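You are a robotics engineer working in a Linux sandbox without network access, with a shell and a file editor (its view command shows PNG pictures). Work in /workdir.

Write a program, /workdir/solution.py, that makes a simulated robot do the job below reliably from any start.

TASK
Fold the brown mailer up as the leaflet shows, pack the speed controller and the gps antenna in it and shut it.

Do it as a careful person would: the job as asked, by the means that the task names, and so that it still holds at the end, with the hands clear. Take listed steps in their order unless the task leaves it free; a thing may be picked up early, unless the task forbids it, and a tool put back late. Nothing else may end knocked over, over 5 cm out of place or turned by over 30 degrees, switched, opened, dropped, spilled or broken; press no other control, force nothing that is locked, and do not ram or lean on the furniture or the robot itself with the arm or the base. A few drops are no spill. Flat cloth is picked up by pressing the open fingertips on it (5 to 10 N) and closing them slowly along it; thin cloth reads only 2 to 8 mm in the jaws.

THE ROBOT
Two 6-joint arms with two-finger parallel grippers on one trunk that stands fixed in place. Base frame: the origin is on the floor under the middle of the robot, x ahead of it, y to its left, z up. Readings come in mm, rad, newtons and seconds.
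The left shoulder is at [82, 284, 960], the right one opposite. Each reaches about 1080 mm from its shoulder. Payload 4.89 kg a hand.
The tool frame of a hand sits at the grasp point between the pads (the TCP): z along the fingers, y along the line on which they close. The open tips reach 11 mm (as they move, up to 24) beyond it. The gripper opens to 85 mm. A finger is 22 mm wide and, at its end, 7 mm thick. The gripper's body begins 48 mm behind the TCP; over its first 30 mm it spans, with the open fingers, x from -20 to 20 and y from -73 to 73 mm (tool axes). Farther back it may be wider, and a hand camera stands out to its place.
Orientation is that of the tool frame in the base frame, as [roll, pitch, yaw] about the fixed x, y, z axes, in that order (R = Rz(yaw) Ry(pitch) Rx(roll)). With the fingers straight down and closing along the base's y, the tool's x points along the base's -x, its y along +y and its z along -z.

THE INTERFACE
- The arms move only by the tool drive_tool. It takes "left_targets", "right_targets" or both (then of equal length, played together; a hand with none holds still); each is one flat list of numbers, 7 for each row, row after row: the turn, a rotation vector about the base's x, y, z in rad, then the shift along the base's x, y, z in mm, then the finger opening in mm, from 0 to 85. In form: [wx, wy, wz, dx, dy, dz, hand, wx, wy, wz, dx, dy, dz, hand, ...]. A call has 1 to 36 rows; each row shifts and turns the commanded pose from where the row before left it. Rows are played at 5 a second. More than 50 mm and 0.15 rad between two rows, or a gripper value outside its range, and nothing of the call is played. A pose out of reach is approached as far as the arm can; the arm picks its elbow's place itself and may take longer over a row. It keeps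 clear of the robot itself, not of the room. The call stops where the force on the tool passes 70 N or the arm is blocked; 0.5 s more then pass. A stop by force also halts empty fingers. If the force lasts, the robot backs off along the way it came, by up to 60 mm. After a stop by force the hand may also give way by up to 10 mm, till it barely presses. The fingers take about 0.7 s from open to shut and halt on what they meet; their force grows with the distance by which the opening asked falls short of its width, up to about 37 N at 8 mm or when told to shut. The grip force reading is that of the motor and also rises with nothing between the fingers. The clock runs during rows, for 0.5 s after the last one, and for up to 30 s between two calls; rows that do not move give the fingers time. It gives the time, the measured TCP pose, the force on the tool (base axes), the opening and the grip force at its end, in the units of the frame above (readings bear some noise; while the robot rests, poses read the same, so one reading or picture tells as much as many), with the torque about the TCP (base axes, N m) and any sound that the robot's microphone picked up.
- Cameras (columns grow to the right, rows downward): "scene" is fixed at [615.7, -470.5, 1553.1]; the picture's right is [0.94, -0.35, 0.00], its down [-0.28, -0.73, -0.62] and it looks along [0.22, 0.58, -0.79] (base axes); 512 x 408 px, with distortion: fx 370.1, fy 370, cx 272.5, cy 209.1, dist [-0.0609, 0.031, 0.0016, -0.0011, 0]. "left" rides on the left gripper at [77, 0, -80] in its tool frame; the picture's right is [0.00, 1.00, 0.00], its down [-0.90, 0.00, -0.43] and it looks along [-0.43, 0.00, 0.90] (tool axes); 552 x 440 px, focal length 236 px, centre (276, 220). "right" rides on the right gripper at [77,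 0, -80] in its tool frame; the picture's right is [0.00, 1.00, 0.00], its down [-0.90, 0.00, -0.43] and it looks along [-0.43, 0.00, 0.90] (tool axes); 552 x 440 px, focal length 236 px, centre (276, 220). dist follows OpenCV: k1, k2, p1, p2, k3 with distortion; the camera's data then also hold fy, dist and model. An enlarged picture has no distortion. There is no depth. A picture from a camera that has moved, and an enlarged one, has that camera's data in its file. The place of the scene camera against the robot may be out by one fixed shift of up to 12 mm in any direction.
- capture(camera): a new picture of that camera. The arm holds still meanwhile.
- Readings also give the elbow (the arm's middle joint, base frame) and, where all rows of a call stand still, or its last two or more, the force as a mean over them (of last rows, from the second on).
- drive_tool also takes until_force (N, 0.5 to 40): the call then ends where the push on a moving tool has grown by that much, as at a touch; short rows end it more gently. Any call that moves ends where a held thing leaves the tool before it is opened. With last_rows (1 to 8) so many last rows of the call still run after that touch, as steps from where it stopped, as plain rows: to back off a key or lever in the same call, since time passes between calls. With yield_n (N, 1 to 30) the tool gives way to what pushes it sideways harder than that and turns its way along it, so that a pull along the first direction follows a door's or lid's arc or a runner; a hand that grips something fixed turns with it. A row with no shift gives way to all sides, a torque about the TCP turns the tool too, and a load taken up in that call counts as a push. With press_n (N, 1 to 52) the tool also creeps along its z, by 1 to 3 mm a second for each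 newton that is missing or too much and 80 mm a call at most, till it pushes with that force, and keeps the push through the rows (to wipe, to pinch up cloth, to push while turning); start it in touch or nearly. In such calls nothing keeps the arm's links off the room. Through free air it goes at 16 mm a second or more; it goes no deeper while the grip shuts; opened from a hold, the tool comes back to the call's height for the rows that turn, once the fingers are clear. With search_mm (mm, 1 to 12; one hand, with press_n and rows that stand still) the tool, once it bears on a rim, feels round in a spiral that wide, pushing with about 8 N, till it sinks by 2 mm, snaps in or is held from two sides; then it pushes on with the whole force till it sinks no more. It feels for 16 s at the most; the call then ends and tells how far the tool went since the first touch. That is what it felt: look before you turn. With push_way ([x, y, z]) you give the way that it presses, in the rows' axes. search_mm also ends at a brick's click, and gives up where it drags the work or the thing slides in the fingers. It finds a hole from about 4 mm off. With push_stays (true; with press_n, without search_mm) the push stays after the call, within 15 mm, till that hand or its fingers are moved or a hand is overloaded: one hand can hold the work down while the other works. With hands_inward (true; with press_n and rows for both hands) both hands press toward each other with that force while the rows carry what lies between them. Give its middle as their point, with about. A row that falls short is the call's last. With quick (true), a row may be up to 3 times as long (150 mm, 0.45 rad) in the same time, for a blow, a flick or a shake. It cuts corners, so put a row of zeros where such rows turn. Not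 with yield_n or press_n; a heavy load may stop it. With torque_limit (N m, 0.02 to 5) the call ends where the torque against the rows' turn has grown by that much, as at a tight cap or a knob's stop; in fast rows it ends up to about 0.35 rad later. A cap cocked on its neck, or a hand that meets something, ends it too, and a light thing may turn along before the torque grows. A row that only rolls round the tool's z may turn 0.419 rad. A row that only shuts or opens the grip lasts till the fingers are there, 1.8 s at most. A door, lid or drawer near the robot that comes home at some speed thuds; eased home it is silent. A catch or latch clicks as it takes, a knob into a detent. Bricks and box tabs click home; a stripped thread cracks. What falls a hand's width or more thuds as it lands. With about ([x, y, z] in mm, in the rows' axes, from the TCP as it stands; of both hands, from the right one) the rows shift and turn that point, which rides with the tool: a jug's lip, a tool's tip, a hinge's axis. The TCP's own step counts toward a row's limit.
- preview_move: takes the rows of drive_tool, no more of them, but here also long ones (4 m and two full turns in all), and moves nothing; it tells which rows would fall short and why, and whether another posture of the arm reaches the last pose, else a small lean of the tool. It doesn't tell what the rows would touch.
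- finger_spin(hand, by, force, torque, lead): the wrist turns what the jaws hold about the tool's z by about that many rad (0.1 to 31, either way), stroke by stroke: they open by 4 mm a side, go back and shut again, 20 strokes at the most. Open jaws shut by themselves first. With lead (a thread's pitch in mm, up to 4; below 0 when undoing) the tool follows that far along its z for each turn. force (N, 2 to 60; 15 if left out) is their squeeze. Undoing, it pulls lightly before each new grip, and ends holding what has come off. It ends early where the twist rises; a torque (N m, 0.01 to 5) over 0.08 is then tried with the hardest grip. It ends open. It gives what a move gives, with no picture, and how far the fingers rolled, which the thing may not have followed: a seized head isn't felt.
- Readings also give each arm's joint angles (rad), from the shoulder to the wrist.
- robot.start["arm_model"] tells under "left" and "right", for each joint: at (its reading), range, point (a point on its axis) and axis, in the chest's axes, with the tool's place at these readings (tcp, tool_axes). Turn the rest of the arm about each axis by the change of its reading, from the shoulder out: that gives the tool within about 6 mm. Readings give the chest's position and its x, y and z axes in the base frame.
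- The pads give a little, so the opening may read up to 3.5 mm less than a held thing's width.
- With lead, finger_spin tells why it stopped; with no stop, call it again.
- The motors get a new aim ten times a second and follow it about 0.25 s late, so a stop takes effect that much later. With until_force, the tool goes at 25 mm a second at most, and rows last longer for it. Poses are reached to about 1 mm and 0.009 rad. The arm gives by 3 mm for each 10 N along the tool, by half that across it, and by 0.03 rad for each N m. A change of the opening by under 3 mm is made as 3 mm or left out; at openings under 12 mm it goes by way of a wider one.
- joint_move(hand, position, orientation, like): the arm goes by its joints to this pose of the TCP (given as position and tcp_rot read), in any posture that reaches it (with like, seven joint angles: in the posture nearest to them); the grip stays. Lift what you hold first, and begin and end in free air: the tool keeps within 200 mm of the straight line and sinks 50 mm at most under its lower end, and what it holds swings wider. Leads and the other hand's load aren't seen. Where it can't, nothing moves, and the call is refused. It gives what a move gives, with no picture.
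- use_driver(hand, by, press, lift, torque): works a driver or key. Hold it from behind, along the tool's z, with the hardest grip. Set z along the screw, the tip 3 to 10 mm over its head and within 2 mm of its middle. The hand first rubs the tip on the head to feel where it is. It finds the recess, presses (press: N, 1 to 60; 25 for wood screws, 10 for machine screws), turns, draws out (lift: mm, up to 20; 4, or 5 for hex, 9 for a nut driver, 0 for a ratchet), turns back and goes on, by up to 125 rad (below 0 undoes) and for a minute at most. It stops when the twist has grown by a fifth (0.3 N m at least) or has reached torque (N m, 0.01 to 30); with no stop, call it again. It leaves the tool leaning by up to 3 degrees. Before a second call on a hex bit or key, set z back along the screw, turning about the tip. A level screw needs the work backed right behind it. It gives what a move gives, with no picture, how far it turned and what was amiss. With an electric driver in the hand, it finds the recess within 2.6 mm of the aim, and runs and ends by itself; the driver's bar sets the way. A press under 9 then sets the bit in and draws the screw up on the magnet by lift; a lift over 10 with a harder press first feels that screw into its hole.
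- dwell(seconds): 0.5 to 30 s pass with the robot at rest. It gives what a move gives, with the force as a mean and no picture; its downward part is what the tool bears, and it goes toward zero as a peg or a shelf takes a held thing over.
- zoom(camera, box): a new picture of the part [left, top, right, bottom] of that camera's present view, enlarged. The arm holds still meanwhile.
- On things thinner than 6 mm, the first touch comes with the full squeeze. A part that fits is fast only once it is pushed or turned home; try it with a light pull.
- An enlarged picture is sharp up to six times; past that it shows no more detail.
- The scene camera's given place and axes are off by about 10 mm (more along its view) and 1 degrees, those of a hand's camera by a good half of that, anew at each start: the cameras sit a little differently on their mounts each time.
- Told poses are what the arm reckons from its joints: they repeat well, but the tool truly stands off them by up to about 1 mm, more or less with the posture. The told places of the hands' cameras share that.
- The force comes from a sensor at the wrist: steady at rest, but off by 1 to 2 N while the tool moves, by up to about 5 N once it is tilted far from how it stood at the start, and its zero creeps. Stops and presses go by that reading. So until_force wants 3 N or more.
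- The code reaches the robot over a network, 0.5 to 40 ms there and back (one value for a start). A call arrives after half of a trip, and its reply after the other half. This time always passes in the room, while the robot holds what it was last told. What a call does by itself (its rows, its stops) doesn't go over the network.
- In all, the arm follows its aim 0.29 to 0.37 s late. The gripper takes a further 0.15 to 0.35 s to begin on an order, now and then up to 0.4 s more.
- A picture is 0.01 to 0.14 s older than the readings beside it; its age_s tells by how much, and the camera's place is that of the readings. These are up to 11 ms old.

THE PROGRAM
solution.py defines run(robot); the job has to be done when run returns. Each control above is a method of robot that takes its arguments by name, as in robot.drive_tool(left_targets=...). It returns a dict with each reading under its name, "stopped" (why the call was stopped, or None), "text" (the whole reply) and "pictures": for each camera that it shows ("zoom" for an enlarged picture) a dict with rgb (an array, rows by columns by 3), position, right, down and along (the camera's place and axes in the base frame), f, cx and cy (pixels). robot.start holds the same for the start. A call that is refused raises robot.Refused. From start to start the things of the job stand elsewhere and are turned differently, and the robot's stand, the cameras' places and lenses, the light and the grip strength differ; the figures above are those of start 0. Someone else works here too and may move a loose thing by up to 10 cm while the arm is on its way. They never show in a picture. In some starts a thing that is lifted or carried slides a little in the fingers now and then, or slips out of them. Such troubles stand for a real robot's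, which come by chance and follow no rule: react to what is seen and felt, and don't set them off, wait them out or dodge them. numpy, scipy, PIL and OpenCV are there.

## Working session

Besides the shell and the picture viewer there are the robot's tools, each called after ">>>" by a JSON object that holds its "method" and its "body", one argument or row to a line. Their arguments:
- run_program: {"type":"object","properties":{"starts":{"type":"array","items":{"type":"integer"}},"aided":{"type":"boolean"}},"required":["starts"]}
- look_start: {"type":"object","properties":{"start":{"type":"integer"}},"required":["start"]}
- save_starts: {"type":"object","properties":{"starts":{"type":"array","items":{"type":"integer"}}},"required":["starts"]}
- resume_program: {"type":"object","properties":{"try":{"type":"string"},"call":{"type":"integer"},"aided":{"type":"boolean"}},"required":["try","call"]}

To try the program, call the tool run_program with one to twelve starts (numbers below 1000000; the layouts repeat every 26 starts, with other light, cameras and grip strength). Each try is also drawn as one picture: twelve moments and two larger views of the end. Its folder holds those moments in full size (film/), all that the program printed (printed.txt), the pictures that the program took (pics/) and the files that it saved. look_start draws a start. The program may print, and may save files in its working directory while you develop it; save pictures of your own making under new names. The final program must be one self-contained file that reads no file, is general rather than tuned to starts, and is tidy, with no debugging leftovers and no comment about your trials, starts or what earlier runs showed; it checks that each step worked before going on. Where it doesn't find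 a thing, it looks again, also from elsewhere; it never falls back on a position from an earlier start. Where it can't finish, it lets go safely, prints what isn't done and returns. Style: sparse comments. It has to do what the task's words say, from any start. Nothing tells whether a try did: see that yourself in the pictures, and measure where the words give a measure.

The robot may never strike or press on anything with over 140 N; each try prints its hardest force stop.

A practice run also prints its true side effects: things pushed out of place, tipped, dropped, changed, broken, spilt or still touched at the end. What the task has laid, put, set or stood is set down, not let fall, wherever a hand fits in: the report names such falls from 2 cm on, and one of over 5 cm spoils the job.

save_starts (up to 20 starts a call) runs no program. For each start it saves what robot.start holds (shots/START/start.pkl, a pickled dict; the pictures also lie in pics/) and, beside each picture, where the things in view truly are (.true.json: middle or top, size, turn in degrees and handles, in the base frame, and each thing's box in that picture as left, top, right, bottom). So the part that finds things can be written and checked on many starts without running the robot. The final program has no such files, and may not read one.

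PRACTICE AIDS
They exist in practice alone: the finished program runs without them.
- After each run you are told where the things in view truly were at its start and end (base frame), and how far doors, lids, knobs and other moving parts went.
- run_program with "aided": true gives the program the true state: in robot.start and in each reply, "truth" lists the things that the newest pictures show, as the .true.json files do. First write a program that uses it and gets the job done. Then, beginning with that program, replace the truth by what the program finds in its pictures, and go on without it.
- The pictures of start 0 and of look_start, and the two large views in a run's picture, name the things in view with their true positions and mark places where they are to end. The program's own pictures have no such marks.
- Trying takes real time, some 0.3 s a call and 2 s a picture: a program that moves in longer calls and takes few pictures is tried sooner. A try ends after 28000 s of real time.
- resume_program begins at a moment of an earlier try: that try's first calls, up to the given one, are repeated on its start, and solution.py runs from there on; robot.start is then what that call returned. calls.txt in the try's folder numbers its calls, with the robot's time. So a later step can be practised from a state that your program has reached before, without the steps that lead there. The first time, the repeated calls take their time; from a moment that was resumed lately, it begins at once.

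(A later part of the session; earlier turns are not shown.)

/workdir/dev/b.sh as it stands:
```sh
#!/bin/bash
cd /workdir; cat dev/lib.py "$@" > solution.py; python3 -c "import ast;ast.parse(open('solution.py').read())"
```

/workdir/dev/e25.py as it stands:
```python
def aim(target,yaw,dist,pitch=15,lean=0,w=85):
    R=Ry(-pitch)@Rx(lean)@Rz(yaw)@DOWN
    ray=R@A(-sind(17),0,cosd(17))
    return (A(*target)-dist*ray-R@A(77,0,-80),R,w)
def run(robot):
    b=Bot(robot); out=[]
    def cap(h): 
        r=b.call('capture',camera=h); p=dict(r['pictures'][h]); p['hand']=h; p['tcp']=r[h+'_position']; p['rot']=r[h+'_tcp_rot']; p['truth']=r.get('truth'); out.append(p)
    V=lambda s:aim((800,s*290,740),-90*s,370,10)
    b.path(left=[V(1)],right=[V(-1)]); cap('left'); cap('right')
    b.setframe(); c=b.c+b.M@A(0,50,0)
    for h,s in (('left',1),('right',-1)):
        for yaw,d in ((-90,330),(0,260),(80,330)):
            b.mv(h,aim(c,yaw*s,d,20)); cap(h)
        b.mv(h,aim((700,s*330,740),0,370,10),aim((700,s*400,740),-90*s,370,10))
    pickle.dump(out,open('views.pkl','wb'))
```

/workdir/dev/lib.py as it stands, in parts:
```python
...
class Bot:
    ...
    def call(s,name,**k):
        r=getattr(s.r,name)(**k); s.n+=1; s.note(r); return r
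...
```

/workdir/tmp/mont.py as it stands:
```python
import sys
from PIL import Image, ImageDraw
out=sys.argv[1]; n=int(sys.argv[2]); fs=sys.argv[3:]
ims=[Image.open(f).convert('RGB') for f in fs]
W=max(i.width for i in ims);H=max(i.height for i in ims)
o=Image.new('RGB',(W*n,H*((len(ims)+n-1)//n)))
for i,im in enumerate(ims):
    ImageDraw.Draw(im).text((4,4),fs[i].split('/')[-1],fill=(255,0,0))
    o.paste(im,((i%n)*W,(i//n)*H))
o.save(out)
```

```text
    r=b.call('capture',camera=h); p=dict(r['pictures'][h]); p['hand']=h; p['tcp']=r[h+'_position']; p['rot']=r[h+'_tcp_rot']; p['truth']=r.get('truth'); out.append(p)
                                                                                  ~^^^^^^^^^^^^^^^
KeyError: 'left_position'

start 10: the program crashed; ended at 3 s after 2 calls; force stops 0; side effects: none; picture: runs/033_start10/film.png
truly, at the start (base frame, mm): brown mailer middle [771.0, -42.0, 741.0], turned -28.0 degrees; speed controller middle [726.0, 342.0, 748.0], turned -112.0 degrees; brown mailer inside top [773.0, -38.0, 743.0], turned -28.0 degrees; gps antenna middle [692.0, -204.0, 748.0], turned 158.0 degrees; brown mailer left front ear middle [643.0, -65.0, 741.0], turned to -0.0 degrees (shut 90.0, open 0.0); brown mailer front wall middle [733.0, -113.0, 741.0], turned to 0.0 degrees (shut 90.0, open 0.0); brown mailer left inner wall middle [613.0, 40.0, 741.0], turned to -0.0 degrees (shut 90.0, open 0.0); brown mailer right front ear middle [825.0, -160.0, 741.0], turned to -0.0 degrees (shut 90.0, open 0.0); brown mailer left wall top middle [641.0, 26.0, 741.0], turned to -0.0 degrees (shut 90.0, open 0.0); brown mailer left back ear middle [717.0, 76.0, 741.0], turned to 0.0 degrees (shut 90.0, open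 0.0); brown mailer left outer wall middle [671.0, 10.0, 741.0], turned to -0.0 degrees (shut 90.0, open 0.0); brown mailer left lid wing middle [762.0, 144.0, 741.0], turned to 0.0 degrees (shut 90.0, open 0.0)
truly, at the end (base frame, mm): brown mailer middle [771.0, -42.0, 741.0], turned -28.0 degrees; speed controller middle [726.0, 342.0, 748.0], turned -112.0 degrees; brown mailer inside top [773.0, -38.0, 743.0], turned -28.0 degrees; gps antenna middle [692.0, -204.0, 748.0], turned 158.0 degrees; brown mailer right front ear middle [825.0, -160.0, 741.0], turned to -0.0 degrees (shut 90.0, open 0.0); brown mailer left lid wing middle [762.0, 144.0, 741.0], turned to 0.0 degrees (shut 90.0, open 0.0); brown mailer tuck flap middle [880.0, 167.0, 741.0], turned to -0.0 degrees (shut 90.0, open 0.0); brown mailer front wall middle [733.0, -113.0, 741.0], turned to 0.0 degrees (shut 90.0, open 0.0); brown mailer lid middle [845.0, 100.0, 741.0], turned to -0.0 degrees (shut 90.0, open 0.0); brown mailer left back ear middle [717.0, 76.0, 741.0], turned to 0.0 degrees (shut 90.0, open 0.0); brown mailer right outer wall middle [871.0, -94.0, 741.0], turned to -0.0 degrees (shut 90.0, open 0.0); brown mailer right wall top middle [900.0, -110.0, 741.0], turned to -0.0 degrees (shut 90.0, open 0.0); brown mailer right inner wall middle [928.0, -124.0, 741.0], turned to -0.0 degrees (shut 90.0, open 0.0); brown mailer left front ear middle [643.0, -65.0, 741.0], turned to -0.0 degrees (shut 90.0, open 0.0); brown mailer back wall middle [808.0, 30.0, 741.0], turned to -0.0 degrees (shut 90.0, open 0.0); brown mailer left inner wall middle [613.0, 40.0, 741.0], turned to -0.0 degrees (shut 90.0, open 0.0)
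truly, parts that move: brown mailer left front ear turns from 90 (shut) to 0 (open) degrees: -0 at the start, -0 to -0 on the way, -0 at the end; brown mailer front wall turns from 90 (shut) to 0 (open) degrees: 0 at the start, 0 to 0 on the way, 0 at the end; brown mailer left inner wall turns from 90 (shut) to 0 (open) degrees: -0 at the start, -0 to -0 on the way, -0 at the end; brown mailer right front ear turns from 90 (shut) to 0 (open) degrees: -0 at the start, -0 to -0 on the way, -0 at the end; brown mailer left wall top turns from 90 (shut) to 0 (open) degrees: -0 at the start, -0 to -0 on the way, -0 at the end; brown mailer left back ear turns from 90 (shut) to 0 (open) degrees: 0 at the start, 0 to 0 on the way, 0 at the end; brown mailer left outer wall turns from 90 (shut) to 0 (open) degrees: -0 at the start, -0 to -0 on the way, -0 at the end; brown mailer left lid wing turns from 90 (shut) to 0 (open) degrees: 0 at the start, 0 to 0 on the way, 0 at the end
Traceback (most recent call last):
  File "solution.py", line 183, in run
    b.path(left=[V(1)],right=[V(-1)]); cap('left'); cap('right')
                                       ~~~^^^^^^^^
  File "solution.py", line 181, in cap
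    r=b.call('capture',camera=h); p=dict(r['pictures'][h]); p['hand']=h; p['tcp']=r[h+'_position']; p['rot']=r[h+'_tcp_rot']; p['truth']=r.get('truth'); out.append(p)
                                                                                  ~^^^^^^^^^^^^^^^
KeyError: 'left_position'

start 12: the program crashed; ended at 3 s after 2 calls; force stops 0; side effects: none; picture: runs/033_start12/film.png
truly, at the start (base frame, mm): brown mailer middle [800.0, -31.0, 741.0], turned 4.0 degrees; speed controller middle [934.0, 227.0, 748.0], turned 133.0 degrees; brown mailer inside top [799.0, -27.0, 743.0], turned 4.0 degrees; gps antenna middle [888.0, -234.0, 748.0], turned -145.0 degrees; brown mailer left front ear middle [703.0, -118.0, 741.0], turned to -0.0 degrees (shut 90.0, open 0.0); brown mailer front wall middle [806.0, -111.0, 741.0], turned to 0.0 degrees (shut 90.0, open 0.0); brown mailer left lid wing middle [694.0, 122.0, 741.0], turned to 0.0 degrees (shut 90.0, open 0.0); brown mailer left inner wall middle [622.0, -44.0, 741.0], turned to -0.0 degrees (shut 90.0, open 0.0); brown mailer left wall top middle [654.0, -42.0, 741.0], turned to -0.0 degrees (shut 90.0, open 0.0); brown mailer left outer wall middle [687.0, -39.0, 741.0], turned to -0.0 degrees (shut 90.0, open 0.0); brown mailer left back ear middle [691.0, 41.0, 741.0], turned to 0.0 degrees (shut 90.0, open 0.0); brown mailer tuck flap middle [782.0, 205.0, 741.0], turned to -0.0 degrees (shut 90.0, open 0.0); brown mailer lid middle [787.0, 129.0, 741.0], turned to -0.0 degrees (shut 90.0, open 0.0); brown mailer right front ear middle [908.0, -102.0, 741.0], turned to -0.0 degrees (shut 90.0, open 0.0); brown mailer back wall middle [793.0, 50.0, 741.0], turned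 to -0.0 degrees (shut 90.0, open 0.0)
truly, at the end (base frame, mm): brown mailer middle [800.0, -31.0, 741.0], turned 4.0 degrees; speed controller middle [934.0, 227.0, 748.0], turned 133.0 degrees; brown mailer inside top [799.0, -27.0, 743.0], turned 4.0 degrees; gps antenna middle [888.0, -234.0, 748.0], turned -145.0 degrees; brown mailer tuck flap middle [782.0, 205.0, 741.0], turned to -0.0 degrees (shut 90.0, open 0.0); brown mailer lid middle [787.0, 129.0, 741.0], turned to -0.0 degrees (shut 90.0, open 0.0); brown mailer left lid wing middle [694.0, 122.0, 741.0], turned to 0.0 degrees (shut 90.0, open 0.0); brown mailer left front ear middle [703.0, -118.0, 741.0], turned to -0.0 degrees (shut 90.0, open 0.0); brown mailer front wall middle [806.0, -111.0, 741.0], turned to 0.0 degrees (shut 90.0, open 0.0); brown mailer right lid wing middle [881.0, 136.0, 741.0], turned to 0.0 degrees (shut 90.0, open 0.0); brown mailer right front ear middle [908.0, -102.0, 741.0], turned to -0.0 degrees (shut 90.0, open 0.0); brown mailer back wall middle [793.0, 50.0, 741.0], turned to -0.0 degrees (shut 90.0, open 0.0); brown mailer left back ear middle [691.0, 41.0, 741.0], turned to 0.0 degrees (shut 90.0, open 0.0); brown mailer left outer wall middle [687.0, -39.0, 741.0], turned to -0.0 degrees (shut 90.0, open 0.0); brown mailer left wall top middle [654.0, -42.0, 741.0], turned to -0.0 degrees (shut 90.0, open 0.0); brown mailer right back ear middle [896.0, 56.0, 741.0], turned to 0.0 degrees (shut 90.0, open 0.0)
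truly, parts that move: brown mailer left front ear turns from 90 (shut) to 0 (open) degrees: -0 at the start, -0 to -0 on the way, -0 at the end; brown mailer front wall turns from 90 (shut) to 0 (open) degrees: 0 at the start, 0 to 0 on the way, 0 at the end; brown mailer left lid wing turns from 90 (shut) to 0 (open) degrees: 0 at the start, 0 to 0 on the way, 0 at the end; brown mailer left inner wall turns from 90 (shut) to 0 (open) degrees: -0 at the start, -0 to -0 on the way, -0 at the end; brown mailer left wall top turns from 90 (shut) to 0 (open) degrees: -0 at the start, -0 to -0 on the way, -0 at the end; brown mailer left outer wall turns from 90 (shut) to 0 (open) degrees: -0 at the start, -0 to -0 on the way, -0 at the end; brown mailer left back ear turns from 90 (shut) to 0 (open) degrees: 0 at the start, 0 to 0 on the way, 0 at the end; brown mailer tuck flap turns from 90 (shut) to 0 (open) degrees: -0 at the start, -0 to -0 on the way, -0 at the end
Traceback (most recent call last):
  File "solution.py", line 183, in run
    b.path(left=[V(1)],right=[V(-1)]); cap('left'); cap('right')
                                       ~~~^^^^^^^^
  File "solution.py", line 181, in cap
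    r=b.call('capture',camera=h); p=dict(r['pictures'][h]); p['hand']=h; p['tcp']=r[h+'_position']; p['rot']=r[h+'_tcp_rot']; p['truth']=r.get('truth'); out.append(p)
                                                                                  ~^^^^^^^^^^^^^^^
KeyError: 'left_position'

start 16: the program crashed; ended at 3 s after 2 calls; force stops 0; side effects: none; picture: runs/033_start16/film.png
truly, at the start (base frame, mm): brown mailer middle [845.0, -169.0, 741.0], turned 62.0 degrees; speed controller middle [838.0, 230.0, 748.0], turned -137.0 degrees; brown mailer inside top [841.0, -167.0, 743.0], turned 62.0 degrees; gps antenna middle [1033.0, -217.0, 748.0], turned -121.0 degrees; brown mailer left inner wall middle [762.0, -326.0, 741.0], turned to -0.0 degrees (shut 90.0, open 0.0); brown mailer tuck flap middle [636.0, -59.0, 741.0], turned to -0.0 degrees (shut 90.0, open 0.0); brown mailer right lid wing middle [746.0, -12.0, 741.0], turned to 0.0 degrees (shut 90.0, open 0.0); brown mailer left wall top middle [777.0, -298.0, 741.0], turned to -0.0 degrees (shut 90.0, open 0.0); brown mailer left back ear middle [727.0, -223.0, 741.0], turned to 0.0 degrees (shut 90.0, open 0.0); brown mailer left outer wall middle [792.0, -269.0, 741.0], turned to -0.0 degrees (shut 90.0, open 0.0); brown mailer left lid wing middle [659.0, -177.0, 741.0], turned to 0.0 degrees (shut 90.0, open 0.0); brown mailer lid middle [702.0, -94.0, 741.0], turned to -0.0 degrees (shut 90.0, open 0.0); brown mailer right back ear middle [822.0, -41.0, 741.0], turned to 0.0 degrees (shut 90.0, open 0.0); brown mailer left front ear middle [868.0, -297.0, 741.0], turned to -0.0 degrees (shut 90.0, open 0.0); brown mailer back wall middle [773.0, -131.0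, 741.0], turned to -0.0 degrees (shut 90.0, open 0.0); brown mailer right wall top middle [912.0, -40.0, 741.0], turned to -0.0 degrees (shut 90.0, open 0.0)
truly, at the end (base frame, mm): brown mailer middle [845.0, -169.0, 741.0], turned 62.0 degrees; speed controller middle [838.0, 230.0, 748.0], turned -137.0 degrees; brown mailer inside top [841.0, -167.0, 743.0], turned 62.0 degrees; gps antenna middle [1033.0, -217.0, 748.0], turned -121.0 degrees; brown mailer left inner wall middle [762.0, -326.0, 741.0], turned to -0.0 degrees (shut 90.0, open 0.0); brown mailer left wall top middle [777.0, -298.0, 741.0], turned to -0.0 degrees (shut 90.0, open 0.0); brown mailer left outer wall middle [792.0, -269.0, 741.0], turned to -0.0 degrees (shut 90.0, open 0.0); brown mailer left back ear middle [727.0, -223.0, 741.0], turned to 0.0 degrees (shut 90.0, open 0.0); brown mailer left front ear middle [868.0, -297.0, 741.0], turned to -0.0 degrees (shut 90.0, open 0.0); brown mailer left lid wing middle [659.0, -177.0, 741.0], turned to 0.0 degrees (shut 90.0, open 0.0); brown mailer back wall middle [773.0, -131.0, 741.0], turned to -0.0 degrees (shut 90.0, open 0.0); brown mailer front wall middle [916.0, -206.0, 741.0], turned to 0.0 degrees (shut 90.0, open 0.0); brown mailer lid middle [702.0, -94.0, 741.0], turned to -0.0 degrees (shut 90.0, open 0.0); brown mailer tuck flap middle [636.0, -59.0, 741.0], turned to -0.0 degrees (shut 90.0, open 0.0); brown mailer right back ear middle [822.0, -41.0, 741.0], turned to 0.0 degrees (shut 90.0, open 0.0); brown mailer right outer wall middle [897.0, -69.0, 741.0], turned to -0.0 degrees (shut 90.0, open 0.0)
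truly, parts that move: brown mailer left inner wall turns from 90 (shut) to 0 (open) degrees: -0 at the start, -0 to -0 on the way, -0 at the end; brown mailer tuck flap turns from 90 (shut) to 0 (open) degrees: -0 at the start, -0 to -0 on the way, -0 at the end; brown mailer right lid wing turns from 90 (shut) to 0 (open) degrees: 0 at the start, 0 to 0 on the way, 0 at the end; brown mailer left wall top turns from 90 (shut) to 0 (open) degrees: -0 at the start, -0 to -0 on the way, -0 at the end; brown mailer left back ear turns from 90 (shut) to 0 (open) degrees: 0 at the start, 0 to 0 on the way, 0 at the end; brown mailer left outer wall turns from 90 (shut) to 0 (open) degrees: -0 at the start, -0 to -0 on the way, -0 at the end; brown mailer left lid wing turns from 90 (shut) to 0 (open) degrees: 0 at the start, 0 to 0 on the way, 0 at the end; brown mailer lid turns from 90 (shut) to 0 (open) degrees: -0 at the start, -0 to -0 on the way, -0 at the end
Traceback (most recent call last):
  File "solution.py", line 183, in run
    b.path(left=[V(1)],right=[V(-1)]); cap('left'); cap('right')
                                       ~~~^^^^^^^^
  File "solution.py", line 181, in cap
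    r=b.call('capture',camera=h); p=dict(r['pictures'][h]); p['hand']=h; p['tcp']=r[h+'_position']; p['rot']=r[h+'_tcp_rot']; p['truth']=r.get('truth'); out.append(p)
                                                                                  ~^^^^^^^^^^^^^^^
KeyError: 'left_position'

start 18: the program crashed; ended at 3 s after 2 calls; force stops 0; side effects: none; picture: runs/033_start18/film.png
truly, at the start (base frame, mm): brown mailer middle [760.0, -36.0, 741.0], turned -111.0 degrees; speed controller middle [659.0, 339.0, 748.0], turned 134.0 degrees; brown mailer inside top [764.0, -38.0, 743.0], turned -111.0 degrees; gps antenna middle [655.0, -370.0, 748.0], turned 37.0 degrees; brown mailer left front ear middle [722.0, 88.0, 741.0], turned to -0.0 degrees (shut 90.0, open 0.0); brown mailer right front ear middle [649.0, -104.0, 741.0], turned to -0.0 degrees (shut 90.0, open 0.0); brown mailer front wall middle [685.0, -8.0, 741.0], turned to 0.0 degrees (shut 90.0, open 0.0); brown mailer right inner wall middle [697.0, -203.0, 741.0], turned to -0.0 degrees (shut 90.0, open 0.0); brown mailer right wall top middle [709.0, -173.0, 741.0], turned to -0.0 degrees (shut 90.0, open 0.0); brown mailer right outer wall middle [720.0, -142.0, 741.0], turned to -0.0 degrees (shut 90.0, open 0.0); brown mailer left wall top middle [811.0, 100.0, 741.0], turned to -0.0 degrees (shut 90.0, open 0.0); brown mailer left outer wall middle [800.0, 70.0, 741.0], turned to -0.0 degrees (shut 90.0, open 0.0); brown mailer left inner wall middle [823.0, 130.0, 741.0], turned to -0.0 degrees (shut 90.0, open 0.0); brown mailer right back ear middle [798.0, -160.0, 741.0], turned to 0.0 degrees (shut 90.0, open 0.0); brown mailer left back ear middle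 [871.0, 32.0, 741.0], turned to 0.0 degrees (shut 90.0, open 0.0); brown mailer back wall middle [836.0, -65.0, 741.0], turned to -0.0 degrees (shut 90.0, open 0.0)
truly, at the end (base frame, mm): brown mailer middle [760.0, -36.0, 741.0], turned -111.0 degrees; speed controller middle [659.0, 339.0, 748.0], turned 134.0 degrees; brown mailer inside top [764.0, -38.0, 743.0], turned -111.0 degrees; gps antenna middle [655.0, -370.0, 748.0], turned 37.0 degrees; brown mailer right inner wall middle [697.0, -203.0, 741.0], turned to -0.0 degrees (shut 90.0, open 0.0); brown mailer right wall top middle [709.0, -173.0, 741.0], turned to -0.0 degrees (shut 90.0, open 0.0); brown mailer right back ear middle [798.0, -160.0, 741.0], turned to 0.0 degrees (shut 90.0, open 0.0); brown mailer right outer wall middle [720.0, -142.0, 741.0], turned to -0.0 degrees (shut 90.0, open 0.0); brown mailer right lid wing middle [877.0, -180.0, 741.0], turned to 0.0 degrees (shut 90.0, open 0.0); brown mailer left inner wall middle [823.0, 130.0, 741.0], turned to -0.0 degrees (shut 90.0, open 0.0); brown mailer left wall top middle [811.0, 100.0, 741.0], turned to -0.0 degrees (shut 90.0, open 0.0); brown mailer left front ear middle [722.0, 88.0, 741.0], turned to -0.0 degrees (shut 90.0, open 0.0); brown mailer right front ear middle [649.0, -104.0, 741.0], turned to -0.0 degrees (shut 90.0, open 0.0); brown mailer left outer wall middle [800.0, 70.0, 741.0], turned to -0.0 degrees (shut 90.0, open 0.0); brown mailer back wall middle [836.0, -65.0, 741.0], turned to -0.0 degrees (shut 90.0, open 0.0); brown mailer lid middle [910.0, -93.0, 741.0], turned to -0.0 degrees (shut 90.0, open 0.0)
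truly, parts that move: brown mailer left front ear turns from 90 (shut) to 0 (open) degrees: -0 at the start, -0 to -0 on the way, -0 at the end; brown mailer right front ear turns from 90 (shut) to 0 (open) degrees: -0 at the start, -0 to -0 on the way, -0 at the end; brown mailer front wall turns from 90 (shut) to 0 (open) degrees: 0 at the start, 0 to 0 on the way, 0 at the end; brown mailer right inner wall turns from 90 (shut) to 0 (open) degrees: -0 at the start, -0 to -0 on the way, -0 at the end; brown mailer right wall top turns from 90 (shut) to 0 (open) degrees: -0 at the start, -0 to -0 on the way, -0 at the end; brown mailer right outer wall turns from 90 (shut) to 0 (open) degrees: -0 at the start, -0 to -0 on the way, -0 at the end; brown mailer left wall top turns from 90 (shut) to 0 (open) degrees: -0 at the start, -0 to -0 on the way, -0 at the end; brown mailer left outer wall turns from 90 (shut) to 0 (open) degrees: -0 at the start, -0 to -0 on the way, -0 at the end
Traceback (most recent call last):
  File "solution.py", line 183, in run
    b.path(left=[V(1)],right=[V(-1)]); cap('left'); cap('right')
                                       ~~~^^^^^^^^
  File "solution.py", line 181, in cap
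    r=b.call('capture',camera=h); p=dict(r['pictures'][h]); p['hand']=h; p['tcp']=r[h+'_position']; p['rot']=r[h+'_tcp_rot']; p['truth']=r.get('truth'); out.append(p)
                                                                                  ~^^^^^^^^^^^^^^^
KeyError: 'left_position'

start 19: the program crashed; ended at 3 s after 2 calls; force stops 0; side effects: none; picture: runs/033_start19/film.png
truly, at the start (base frame, mm): brown mailer middle [796.0, 93.0, 741.0], turned -137.0 degrees; speed controller middle [833.0, 398.0, 748.0], turned 149.0 degrees; brown mailer inside top [799.0, 90.0, 743.0], turned -137.0 degrees; gps antenna middle [774.0, -212.0, 748.0], turned -74.0 degrees; brown mailer right inner wall middle [665.0, -28.0, 741.0], turned to -0.0 degrees (shut 90.0, open 0.0); brown mailer left front ear middle [817.0, 221.0, 741.0], turned to -0.0 degrees (shut 90.0, open 0.0); brown mailer right wall top middle [689.0, -6.0, 741.0], turned to -0.0 degrees (shut 90.0, open 0.0); brown mailer front wall middle [741.0, 152.0, 741.0], turned to 0.0 degrees (shut 90.0, open 0.0); brown mailer right back ear middle [775.0, -35.0, 741.0], turned to 0.0 degrees (shut 90.0, open 0.0); brown mailer right outer wall middle [713.0, 16.0, 741.0], turned to -0.0 degrees (shut 90.0, open 0.0); brown mailer right lid wing middle [836.0, -89.0, 741.0], turned to 0.0 degrees (shut 90.0, open 0.0); brown mailer right front ear middle [667.0, 82.0, 741.0], turned to -0.0 degrees (shut 90.0, open 0.0); brown mailer left outer wall middle [879.0, 170.0, 741.0], turned to -0.0 degrees (shut 90.0, open 0.0); brown mailer left wall top middle [903.0, 192.0, 741.0], turned to -0.0 degrees (shut 90.0, open 0.0); brown mailer left inner wall middle [926.0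, 214.0, 741.0], turned to -0.0 degrees (shut 90.0, open 0.0)
truly, at the end (base frame, mm): brown mailer middle [796.0, 93.0, 741.0], turned -137.0 degrees; speed controller middle [833.0, 398.0, 748.0], turned 149.0 degrees; brown mailer inside top [799.0, 90.0, 743.0], turned -137.0 degrees; gps antenna middle [774.0, -212.0, 748.0], turned -74.0 degrees; brown mailer left front ear middle [817.0, 221.0, 741.0], turned to -0.0 degrees (shut 90.0, open 0.0); brown mailer front wall middle [741.0, 152.0, 741.0], turned to 0.0 degrees (shut 90.0, open 0.0); brown mailer left outer wall middle [879.0, 170.0, 741.0], turned to -0.0 degrees (shut 90.0, open 0.0); brown mailer left wall top middle [903.0, 192.0, 741.0], turned to -0.0 degrees (shut 90.0, open 0.0); brown mailer left inner wall middle [926.0, 214.0, 741.0], turned to -0.0 degrees (shut 90.0, open 0.0); brown mailer right lid wing middle [836.0, -89.0, 741.0], turned to 0.0 degrees (shut 90.0, open 0.0); brown mailer right front ear middle [667.0, 82.0, 741.0], turned to -0.0 degrees (shut 90.0, open 0.0); brown mailer left back ear middle [925.0, 104.0, 741.0], turned to 0.0 degrees (shut 90.0, open 0.0); brown mailer right back ear middle [775.0, -35.0, 741.0], turned to 0.0 degrees (shut 90.0, open 0.0); brown mailer back wall middle [851.0, 33.0, 741.0], turned to -0.0 degrees (shut 90.0, open 0.0); brown mailer right inner wall middle [665.0, -28.0, 741.0], turned to -0.0 degrees (shut 90.0, open 0.0); brown mailer right outer wall middle [713.0, 16.0, 741.0], turned to -0.0 degrees (shut 90.0, open 0.0)
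truly, parts that move: brown mailer right inner wall turns from 90 (shut) to 0 (open) degrees: -0 at the start, -0 to -0 on the way, -0 at the end; brown mailer left front ear turns from 90 (shut) to 0 (open) degrees: -0 at the start, -0 to -0 on the way, -0 at the end; brown mailer right wall top turns from 90 (shut) to 0 (open) degrees: -0 at the start, -0 to -0 on the way, -0 at the end; brown mailer front wall turns from 90 (shut) to 0 (open) degrees: 0 at the start, 0 to 0 on the way, 0 at the end; brown mailer right back ear turns from 90 (shut) to 0 (open) degrees: 0 at the start, 0 to 0 on the way, 0 at the end; brown mailer right outer wall turns from 90 (shut) to 0 (open) degrees: -0 at the start, -0 to -0 on the way, -0 at the end; brown mailer right lid wing turns from 90 (shut) to 0 (open) degrees: 0 at the start, 0 to 0 on the way, 0 at the end; brown mailer right front ear turns from 90 (shut) to 0 (open) degrees: -0 at the start, -0 to -0 on the way, -0 at the end
Traceback (most recent call last):
  File "solution.py", line 183, in run
    b.path(left=[V(1)],right=[V(-1)]); cap('left'); cap('right')
                                       ~~~^^^^^^^^
  File "solution.py", line 181, in cap
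    r=b.call('capture',camera=h); p=dict(r['pictures'][h]); p['hand']=h; p['tcp']=r[h+'_position']; p['rot']=r[h+'_tcp_rot']; p['truth']=r.get('truth'); out.append(p)
                                                                                  ~^^^^^^^^^^^^^^^
KeyError: 'left_position'

start 24: the program crashed; ended at 3 s after 2 calls; force stops 0; side effects: none; picture: runs/033_start24/film.png
truly, at the start (base frame, mm): brown mailer middle [768.0, 89.0, 741.0], turned -33.0 degrees; speed controller middle [659.0, 389.0, 748.0], turned 140.0 degrees; brown mailer inside top [770.0, 92.0, 743.0], turned -33.0 degrees; gps antenna middle [869.0, -314.0, 748.0], turned -164.0 degrees; brown mailer left lid wing middle [777.0, 274.0, 741.0], turned to 0.0 degrees (shut 90.0, open 0.0); brown mailer left back ear middle [725.0, 211.0, 741.0], turned to 0.0 degrees (shut 90.0, open 0.0); brown mailer left inner wall middle [619.0, 186.0, 741.0], turned to -0.0 degrees (shut 90.0, open 0.0); brown mailer left wall top middle [646.0, 168.0, 741.0], turned to -0.0 degrees (shut 90.0, open 0.0); brown mailer left outer wall middle [673.0, 150.0, 741.0], turned to -0.0 degrees (shut 90.0, open 0.0); brown mailer right front ear middle [811.0, -34.0, 741.0], turned to -0.0 degrees (shut 90.0, open 0.0); brown mailer lid middle [855.0, 223.0, 741.0], turned to -0.0 degrees (shut 90.0, open 0.0); brown mailer front wall middle [724.0, 21.0, 741.0], turned to 0.0 degrees (shut 90.0, open 0.0); brown mailer back wall middle [812.0, 157.0, 741.0], turned to -0.0 degrees (shut 90.0, open 0.0); brown mailer tuck flap middle [896.0, 287.0, 741.0], turned to -0.0 degrees (shut 90.0, open 0.0); brown mailer left front ear middle [639.0, 78.0, 741.0], turned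 to -0.0 degrees (shut 90.0, open 0.0); brown mailer right outer wall middle [863.0, 27.0, 741.0], turned to -0.0 degrees (shut 90.0, open 0.0)
truly, at the end (base frame, mm): brown mailer middle [768.0, 89.0, 741.0], turned -33.0 degrees; speed controller middle [659.0, 389.0, 748.0], turned 140.0 degrees; brown mailer inside top [770.0, 92.0, 743.0], turned -33.0 degrees; gps antenna middle [869.0, -314.0, 748.0], turned -164.0 degrees; brown mailer left lid wing middle [777.0, 274.0, 741.0], turned to 0.0 degrees (shut 90.0, open 0.0); brown mailer left back ear middle [725.0, 211.0, 741.0], turned to 0.0 degrees (shut 90.0, open 0.0); brown mailer lid middle [855.0, 223.0, 741.0], turned to -0.0 degrees (shut 90.0, open 0.0); brown mailer tuck flap middle [896.0, 287.0, 741.0], turned to -0.0 degrees (shut 90.0, open 0.0); brown mailer back wall middle [812.0, 157.0, 741.0], turned to -0.0 degrees (shut 90.0, open 0.0); brown mailer left wall top middle [646.0, 168.0, 741.0], turned to -0.0 degrees (shut 90.0, open 0.0); brown mailer left outer wall middle [673.0, 150.0, 741.0], turned to -0.0 degrees (shut 90.0, open 0.0); brown mailer left inner wall middle [619.0, 186.0, 741.0], turned to -0.0 degrees (shut 90.0, open 0.0); brown mailer right lid wing middle [934.0, 173.0, 741.0], turned to 0.0 degrees (shut 90.0, open 0.0); brown mailer right back ear middle [897.0, 100.0, 741.0], turned to 0.0 degrees (shut 90.0, open 0.0); brown mailer left front ear middle [639.0, 78.0, 741.0], turned to -0.0 degrees (shut 90.0, open 0.0); brown mailer right front ear middle [811.0, -34.0, 741.0], turned to -0.0 degrees (shut 90.0, open 0.0)
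truly, parts that move: brown mailer left lid wing turns from 90 (shut) to 0 (open) degrees: 0 at the start, 0 to 0 on the way, 0 at the end; brown mailer left back ear turns from 90 (shut) to 0 (open) degrees: 0 at the start, 0 to 0 on the way, 0 at the end; brown mailer left inner wall turns from 90 (shut) to 0 (open) degrees: -0 at the start, -0 to -0 on the way, -0 at the end; brown mailer left wall top turns from 90 (shut) to 0 (open) degrees: -0 at the start, -0 to -0 on the way, -0 at the end; brown mailer left outer wall turns from 90 (shut) to 0 (open) degrees: -0 at the start, -0 to -0 on the way, -0 at the end; brown mailer right front ear turns from 90 (shut) to 0 (open) degrees: -0 at the start, -0 to -0 on the way, -0 at the end; brown mailer lid turns from 90 (shut) to 0 (open) degrees: -0 at the start, -0 to -0 on the way, -0 at the end; brown mailer front wall turns from 90 (shut) to 0 (open) degrees: 0 at the start, 0 to 0 on the way, 0 at the end
Traceback (most recent call last):
  File "solution.py", line 183, in run
    b.path(left=[V(1)],right=[V(-1)]); cap('left'); cap('right')
                                       ~~~^^^^^^^^
  File "solution.py", line 181, in cap
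    r=b.call('capture',camera=h); p=dict(r['pictures'][h]); p['hand']=h; p['tcp']=r[h+'_position']; p['rot']=r[h+'_tcp_rot']; p['truth']=r.get('truth'); out.append(p)
                                                                                  ~^^^^^^^^^^^^^^^
KeyError: 'left_position'

start 25: the program crashed; ended at 4 s after 2 calls; force stops 0; side effects: none; picture: runs/033_start25/film.png
truly, at the start (base frame, mm): brown mailer middle [732.0, 51.0, 741.0], turned -123.0 degrees; speed controller middle [942.0, 331.0, 748.0], turned -79.0 degrees; brown mailer inside top [736.0, 49.0, 743.0], turned -123.0 degrees; gps antenna middle [732.0, -201.0, 748.0], turned -53.0 degrees; brown mailer right inner wall middle [634.0, -97.0, 741.0], turned to -0.0 degrees (shut 90.0, open 0.0); brown mailer right wall top middle [652.0, -70.0, 741.0], turned to -0.0 degrees (shut 90.0, open 0.0); brown mailer right outer wall middle [670.0, -43.0, 741.0], turned to -0.0 degrees (shut 90.0, open 0.0); brown mailer right front ear middle [609.0, 10.0, 741.0], turned to -0.0 degrees (shut 90.0, open 0.0); brown mailer right back ear middle [742.0, -78.0, 741.0], turned to 0.0 degrees (shut 90.0, open 0.0); brown mailer right lid wing middle [815.0, -115.0, 741.0], turned to 0.0 degrees (shut 90.0, open 0.0); brown mailer front wall middle [665.0, 96.0, 741.0], turned to 0.0 degrees (shut 90.0, open 0.0); brown mailer back wall middle [800.0, 6.0, 741.0], turned to -0.0 degrees (shut 90.0, open 0.0); brown mailer lid middle [866.0, -37.0, 741.0], turned to -0.0 degrees (shut 90.0, open 0.0)
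truly, at the end (base frame, mm): brown mailer middle [732.0, 51.0, 741.0], turned -123.0 degrees; speed controller middle [942.0, 331.0, 748.0], turned -79.0 degrees; brown mailer inside top [736.0, 49.0, 743.0], turned -123.0 degrees; gps antenna middle [732.0, -201.0, 748.0], turned -53.0 degrees; brown mailer left front ear middle [722.0, 181.0, 741.0], turned to -0.0 degrees (shut 90.0, open 0.0); brown mailer left inner wall middle [830.0, 200.0, 741.0], turned to -0.0 degrees (shut 90.0, open 0.0); brown mailer left wall top middle [813.0, 173.0, 741.0], turned to -0.0 degrees (shut 90.0, open 0.0); brown mailer left outer wall middle [795.0, 146.0, 741.0], turned to -0.0 degrees (shut 90.0, open 0.0); brown mailer right lid wing middle [815.0, -115.0, 741.0], turned to 0.0 degrees (shut 90.0, open 0.0); brown mailer right back ear middle [742.0, -78.0, 741.0], turned to 0.0 degrees (shut 90.0, open 0.0); brown mailer front wall middle [665.0, 96.0, 741.0], turned to 0.0 degrees (shut 90.0, open 0.0); brown mailer right inner wall middle [634.0, -97.0, 741.0], turned to -0.0 degrees (shut 90.0, open 0.0); brown mailer left back ear middle [855.0, 93.0, 741.0], turned to 0.0 degrees (shut 90.0, open 0.0); brown mailer right wall top middle [652.0, -70.0, 741.0], turned to -0.0 degrees (shut 90.0, open 0.0); brown mailer right outer wall middle [670.0, -43.0, 741.0], turned to -0.0 degrees (shut 90.0, open 0.0); brown mailer tuck flap middle [929.0, -79.0, 741.0], turned to -0.0 degrees (shut 90.0, open 0.0)
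truly, parts that move: brown mailer right inner wall turns from 90 (shut) to 0 (open) degrees: -0 at the start, -0 to -0 on the way, -0 at the end; brown mailer right wall top turns from 90 (shut) to 0 (open) degrees: -0 at the start, -0 to -0 on the way, -0 at the end; brown mailer right outer wall turns from 90 (shut) to 0 (open) degrees: -0 at the start, -0 to -0 on the way, -0 at the end; brown mailer right front ear turns from 90 (shut) to 0 (open) degrees: -0 at the start, -0 to -0 on the way, -0 at the end; brown mailer right back ear turns from 90 (shut) to 0 (open) degrees: 0 at the start, 0 to 0 on the way, 0 at the end; brown mailer right lid wing turns from 90 (shut) to 0 (open) degrees: 0 at the start, 0 to 0 on the way, 0 at the end; brown mailer front wall turns from 90 (shut) to 0 (open) degrees: 0 at the start, 0 to 0 on the way, 0 at the end; brown mailer back wall turns from 90 (shut) to 0 (open) degrees: -0 at the start, -0 to -0 on the way, -0 at the end
Traceback (most recent call last):
  File "solution.py", line 183, in run
    b.path(left=[V(1)],right=[V(-1)]); cap('left'); cap('right')
                                       ~~~^^^^^^^^
  File "solution.py", line 181, in cap
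    r=b.call('capture',camera=h); p=dict(r['pictures'][h]); p['hand']=h; p['tcp']=r[h+'_position']; p['rot']=r[h+'_tcp_rot']; p['truth']=r.get('truth'); out.append(p)
                                                                                  ~^^^^^^^^^^^^^^^
KeyError: 'left_position'
```

```bash
cd /workdir
sed -i "s/p\['tcp'\]=r\[h+'_position'\]; p\['rot'\]=r\[h+'_tcp_rot'\]/p['tcp']=b.last[h+'_position']; p['rot']=b.last[h+'_tcp_rot']/" dev/e25.py; dev/b.sh dev/mo.py dev/e25.py; python3 tmp/mont.py tmp/m.png 4 $(for s in 0 1 3 4 6 10 18 24; do ls runs/033_start$s/pics/001_left.png; done); python3 -c "
from PIL import Image
i=Image.open('tmp/m.png'); i.resize((i.width*2//3,i.height*2//3)).save('tmp/m.png')"; cat runs/033_start0/pics/001_left.json
```

```text
ls: cannot access 'runs/033_start0/pics/001_left.png': No such file or directory
ls: cannot access 'runs/033_start1/pics/001_left.png': No such file or directory
ls: cannot access 'runs/033_start3/pics/001_left.png': No such file or directory
ls: cannot access 'runs/033_start4/pics/001_left.png': No such file or directory
ls: cannot access 'runs/033_start6/pics/001_left.png': No such file or directory
ls: cannot access 'runs/033_start10/pics/001_left.png': No such file or directory
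ls: cannot access 'runs/033_start18/pics/001_left.png': No such file or directory
ls: cannot access 'runs/033_start24/pics/001_left.png': No such file or directory
Traceback (most recent call last):
  File "/workdir/tmp/mont.py", line 5, in <module>
    W=max(i.width for i in ims);H=max(i.height for i in ims)
ValueError: max() iterable argument is empty
cat: runs/033_start0/pics/001_left.json: No such file or directory
```

View /workdir/tmp/m.png

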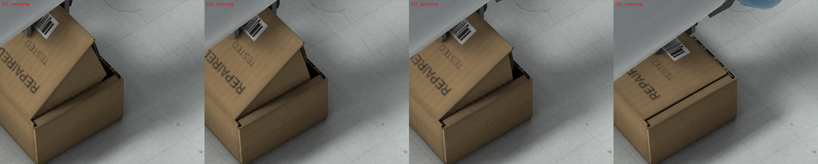

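```bash
cd /workdir && ls runs/033_start0/pics/; python3 tmp/mont.py tmp/m.png 4 $(for s in 0 1 3 4 6 10 18 24; do ls runs/033_start$s/pics/*_left.png | tail -1; done); python3 -c "
from PIL import Image
i=Image.open('tmp/m.png'); i.resize((i.width*2//3,i.height*2//3)).save('tmp/m.png')"; cat $(ls runs/033_start0/pics/*_left.json | tail -1) | tr -d ' \n'
```

```text
000_left.json
000_left.png
000_right.json
000_right.png
000_scene.json
000_scene.png
002_left.json
002_left.png
{"position":[738.2,398.3,1089.2],"right":[0.9852,0.0036,0.1715],"down":[-0.0708,-0.9022,0.4254],"along":[0.1563,-0.4312,-0.8886],"f":235.5,"cx":276.0,"cy":220.0,"age_s":0.117}
```

View /workdir/tmp/m.png

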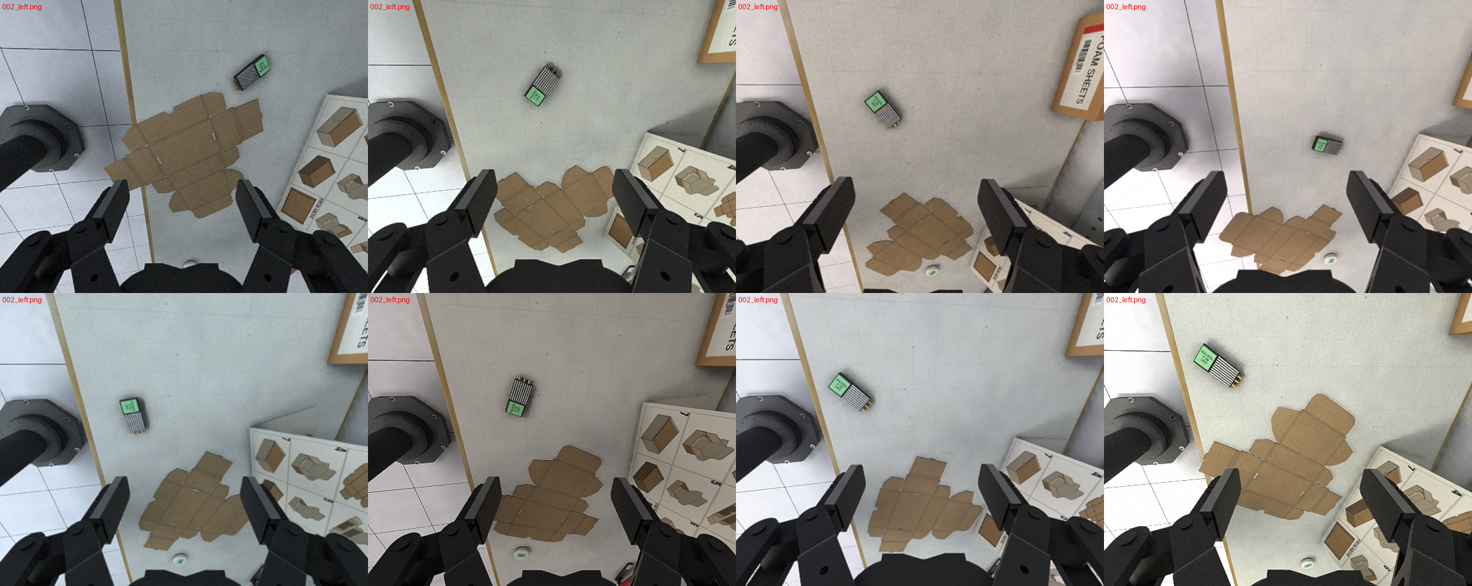

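>>> {"method": "run_program", "body": {
  "starts": [24,16],
  "aided": true
}}

```text
start 24: the program ran to its end; ended at 33 s after 17 calls; force stops 0; side effects: none; picture: runs/034_start24/film.png
truly, at the start (base frame, mm): brown mailer middle [768.0, 89.0, 741.0], turned -33.0 degrees; speed controller middle [659.0, 389.0, 748.0], turned 140.0 degrees; brown mailer inside top [770.0, 92.0, 743.0], turned -33.0 degrees; gps antenna middle [869.0, -314.0, 748.0], turned -164.0 degrees; brown mailer left lid wing middle [777.0, 274.0, 741.0], turned to 0.0 degrees (shut 90.0, open 0.0); brown mailer left back ear middle [725.0, 211.0, 741.0], turned to 0.0 degrees (shut 90.0, open 0.0); brown mailer left inner wall middle [619.0, 186.0, 741.0], turned to -0.0 degrees (shut 90.0, open 0.0); brown mailer left wall top middle [646.0, 168.0, 741.0], turned to -0.0 degrees (shut 90.0, open 0.0); brown mailer left outer wall middle [673.0, 150.0, 741.0], turned to -0.0 degrees (shut 90.0, open 0.0); brown mailer right front ear middle [811.0, -34.0, 741.0], turned to -0.0 degrees (shut 90.0, open 0.0); brown mailer lid middle [855.0, 223.0, 741.0], turned to -0.0 degrees (shut 90.0, open 0.0); brown mailer front wall middle [724.0, 21.0, 741.0], turned to 0.0 degrees (shut 90.0, open 0.0); brown mailer back wall middle [812.0, 157.0, 741.0], turned to -0.0 degrees (shut 90.0, open 0.0); brown mailer tuck flap middle [896.0, 287.0, 741.0], turned to -0.0 degrees (shut 90.0, open 0.0); brown mailer left front ear middle [639.0, 78.0, 741.0], turned to -0.0 degrees (shut 90.0, open 0.0); brown mailer right outer wall middle [863.0, 27.0, 741.0], turned to -0.0 degrees (shut 90.0, open 0.0)
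truly, at the end (base frame, mm): brown mailer middle [768.0, 89.0, 741.0], turned -33.0 degrees; speed controller middle [659.0, 389.0, 748.0], turned 140.0 degrees; brown mailer inside top [770.0, 92.0, 743.0], turned -33.0 degrees; gps antenna middle [869.0, -314.0, 748.0], turned -164.0 degrees; brown mailer left lid wing middle [777.0, 274.0, 741.0], turned to 0.0 degrees (shut 90.0, open 0.0); brown mailer left back ear middle [725.0, 211.0, 741.0], turned to 0.0 degrees (shut 90.0, open 0.0); brown mailer left inner wall middle [619.0, 186.0, 741.0], turned to -0.0 degrees (shut 90.0, open 0.0); brown mailer left wall top middle [646.0, 168.0, 741.0], turned to -0.0 degrees (shut 90.0, open 0.0); brown mailer left outer wall middle [673.0, 150.0, 741.0], turned to -0.0 degrees (shut 90.0, open 0.0); brown mailer tuck flap middle [896.0, 287.0, 741.0], turned to -0.0 degrees (shut 90.0, open 0.0); brown mailer lid middle [855.0, 223.0, 741.0], turned to -0.0 degrees (shut 90.0, open 0.0); brown mailer back wall middle [812.0, 157.0, 741.0], turned to -0.0 degrees (shut 90.0, open 0.0); brown mailer left front ear middle [639.0, 78.0, 741.0], turned to -0.0 degrees (shut 90.0, open 0.0)
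truly, parts that move: brown mailer left lid wing turns from 90 (shut) to 0 (open) degrees: 0 at the start, 0 to 0 on the way, 0 at the end; brown mailer left back ear turns from 90 (shut) to 0 (open) degrees: 0 at the start, 0 to 0 on the way, 0 at the end; brown mailer left inner wall turns from 90 (shut) to 0 (open) degrees: -0 at the start, -0 to -0 on the way, -0 at the end; brown mailer left wall top turns from 90 (shut) to 0 (open) degrees: -0 at the start, -0 to -0 on the way, -0 at the end; brown mailer left outer wall turns from 90 (shut) to 0 (open) degrees: -0 at the start, -0 to -0 on the way, -0 at the end; brown mailer right front ear turns from 90 (shut) to 0 (open) degrees: -0 at the start, -0 to -0 on the way, -0 at the end; brown mailer lid turns from 90 (shut) to 0 (open) degrees: -0 at the start, -0 to -0 on the way, -0 at the end; brown mailer front wall turns from 90 (shut) to 0 (open) degrees: 0 at the start, 0 to 0 on the way, 0 at the end

start 16: the program ran to its end; ended at 32 s after 17 calls; force stops 0; side effects: none; picture: runs/034_start16/film.png
truly, at the start (base frame, mm): brown mailer middle [845.0, -169.0, 741.0], turned 62.0 degrees; speed controller middle [838.0, 230.0, 748.0], turned -137.0 degrees; brown mailer inside top [841.0, -167.0, 743.0], turned 62.0 degrees; gps antenna middle [1033.0, -217.0, 748.0], turned -121.0 degrees; brown mailer left inner wall middle [762.0, -326.0, 741.0], turned to -0.0 degrees (shut 90.0, open 0.0); brown mailer tuck flap middle [636.0, -59.0, 741.0], turned to -0.0 degrees (shut 90.0, open 0.0); brown mailer right lid wing middle [746.0, -12.0, 741.0], turned to 0.0 degrees (shut 90.0, open 0.0); brown mailer left wall top middle [777.0, -298.0, 741.0], turned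 to -0.0 degrees (shut 90.0, open 0.0); brown mailer left back ear middle [727.0, -223.0, 741.0], turned to 0.0 degrees (shut 90.0, open 0.0); brown mailer left outer wall middle [792.0, -269.0, 741.0], turned to -0.0 degrees (shut 90.0, open 0.0); brown mailer left lid wing middle [659.0, -177.0, 741.0], turned to 0.0 degrees (shut 90.0, open 0.0); brown mailer lid middle [702.0, -94.0, 741.0], turned to -0.0 degrees (shut 90.0, open 0.0); brown mailer right back ear middle [822.0, -41.0, 741.0], turned to 0.0 degrees (shut 90.0, open 0.0); brown mailer left front ear middle [868.0, -297.0, 741.0], turned to -0.0 degrees (shut 90.0, open 0.0); brown mailer back wall middle [773.0, -131.0, 741.0], turned to -0.0 degrees (shut 90.0, open 0.0); brown mailer right wall top middle [912.0, -40.0, 741.0], turned to -0.0 degrees (shut 90.0, open 0.0)
truly, at the end (base frame, mm): brown mailer middle [845.0, -169.0, 741.0], turned 62.0 degrees; speed controller middle [838.0, 230.0, 748.0], turned -137.0 degrees; brown mailer inside top [841.0, -167.0, 743.0], turned 62.0 degrees; gps antenna middle [1033.0, -217.0, 748.0], turned -121.0 degrees; brown mailer left inner wall middle [762.0, -326.0, 741.0], turned to -0.0 degrees (shut 90.0, open 0.0); brown mailer left wall top middle [777.0, -298.0, 741.0], turned to -0.0 degrees (shut 90.0, open 0.0); brown mailer left outer wall middle [792.0, -269.0, 741.0], turned to -0.0 degrees (shut 90.0, open 0.0); brown mailer left back ear middle [727.0, -223.0, 741.0], turned to 0.0 degrees (shut 90.0, open 0.0); brown mailer left front ear middle [868.0, -297.0, 741.0], turned to -0.0 degrees (shut 90.0, open 0.0); brown mailer left lid wing middle [659.0, -177.0, 741.0], turned to 0.0 degrees (shut 90.0, open 0.0); brown mailer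 back wall middle [773.0, -131.0, 741.0], turned to -0.0 degrees (shut 90.0, open 0.0); brown mailer lid middle [702.0, -94.0, 741.0], turned to -0.0 degrees (shut 90.0, open 0.0); brown mailer front wall middle [916.0, -206.0, 741.0], turned to 0.0 degrees (shut 90.0, open 0.0)
truly, parts that move: brown mailer left inner wall turns from 90 (shut) to 0 (open) degrees: -0 at the start, -0 to -0 on the way, -0 at the end; brown mailer tuck flap turns from 90 (shut) to 0 (open) degrees: -0 at the start, -0 to -0 on the way, -0 at the end; brown mailer right lid wing turns from 90 (shut) to 0 (open) degrees: 0 at the start, 0 to 0 on the way, 0 at the end; brown mailer left wall top turns from 90 (shut) to 0 (open) degrees: -0 at the start, -0 to -0 on the way, -0 at the end; brown mailer left back ear turns from 90 (shut) to 0 (open) degrees: 0 at the start, 0 to 0 on the way, 0 at the end; brown mailer left outer wall turns from 90 (shut) to 0 (open) degrees: -0 at the start, -0 to -0 on the way, -0 at the end; brown mailer left lid wing turns from 90 (shut) to 0 (open) degrees: 0 at the start, 0 to 0 on the way, 0 at the end; brown mailer lid turns from 90 (shut) to 0 (open) degrees: -0 at the start, -0 to -0 on the way, -0 at the end
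```

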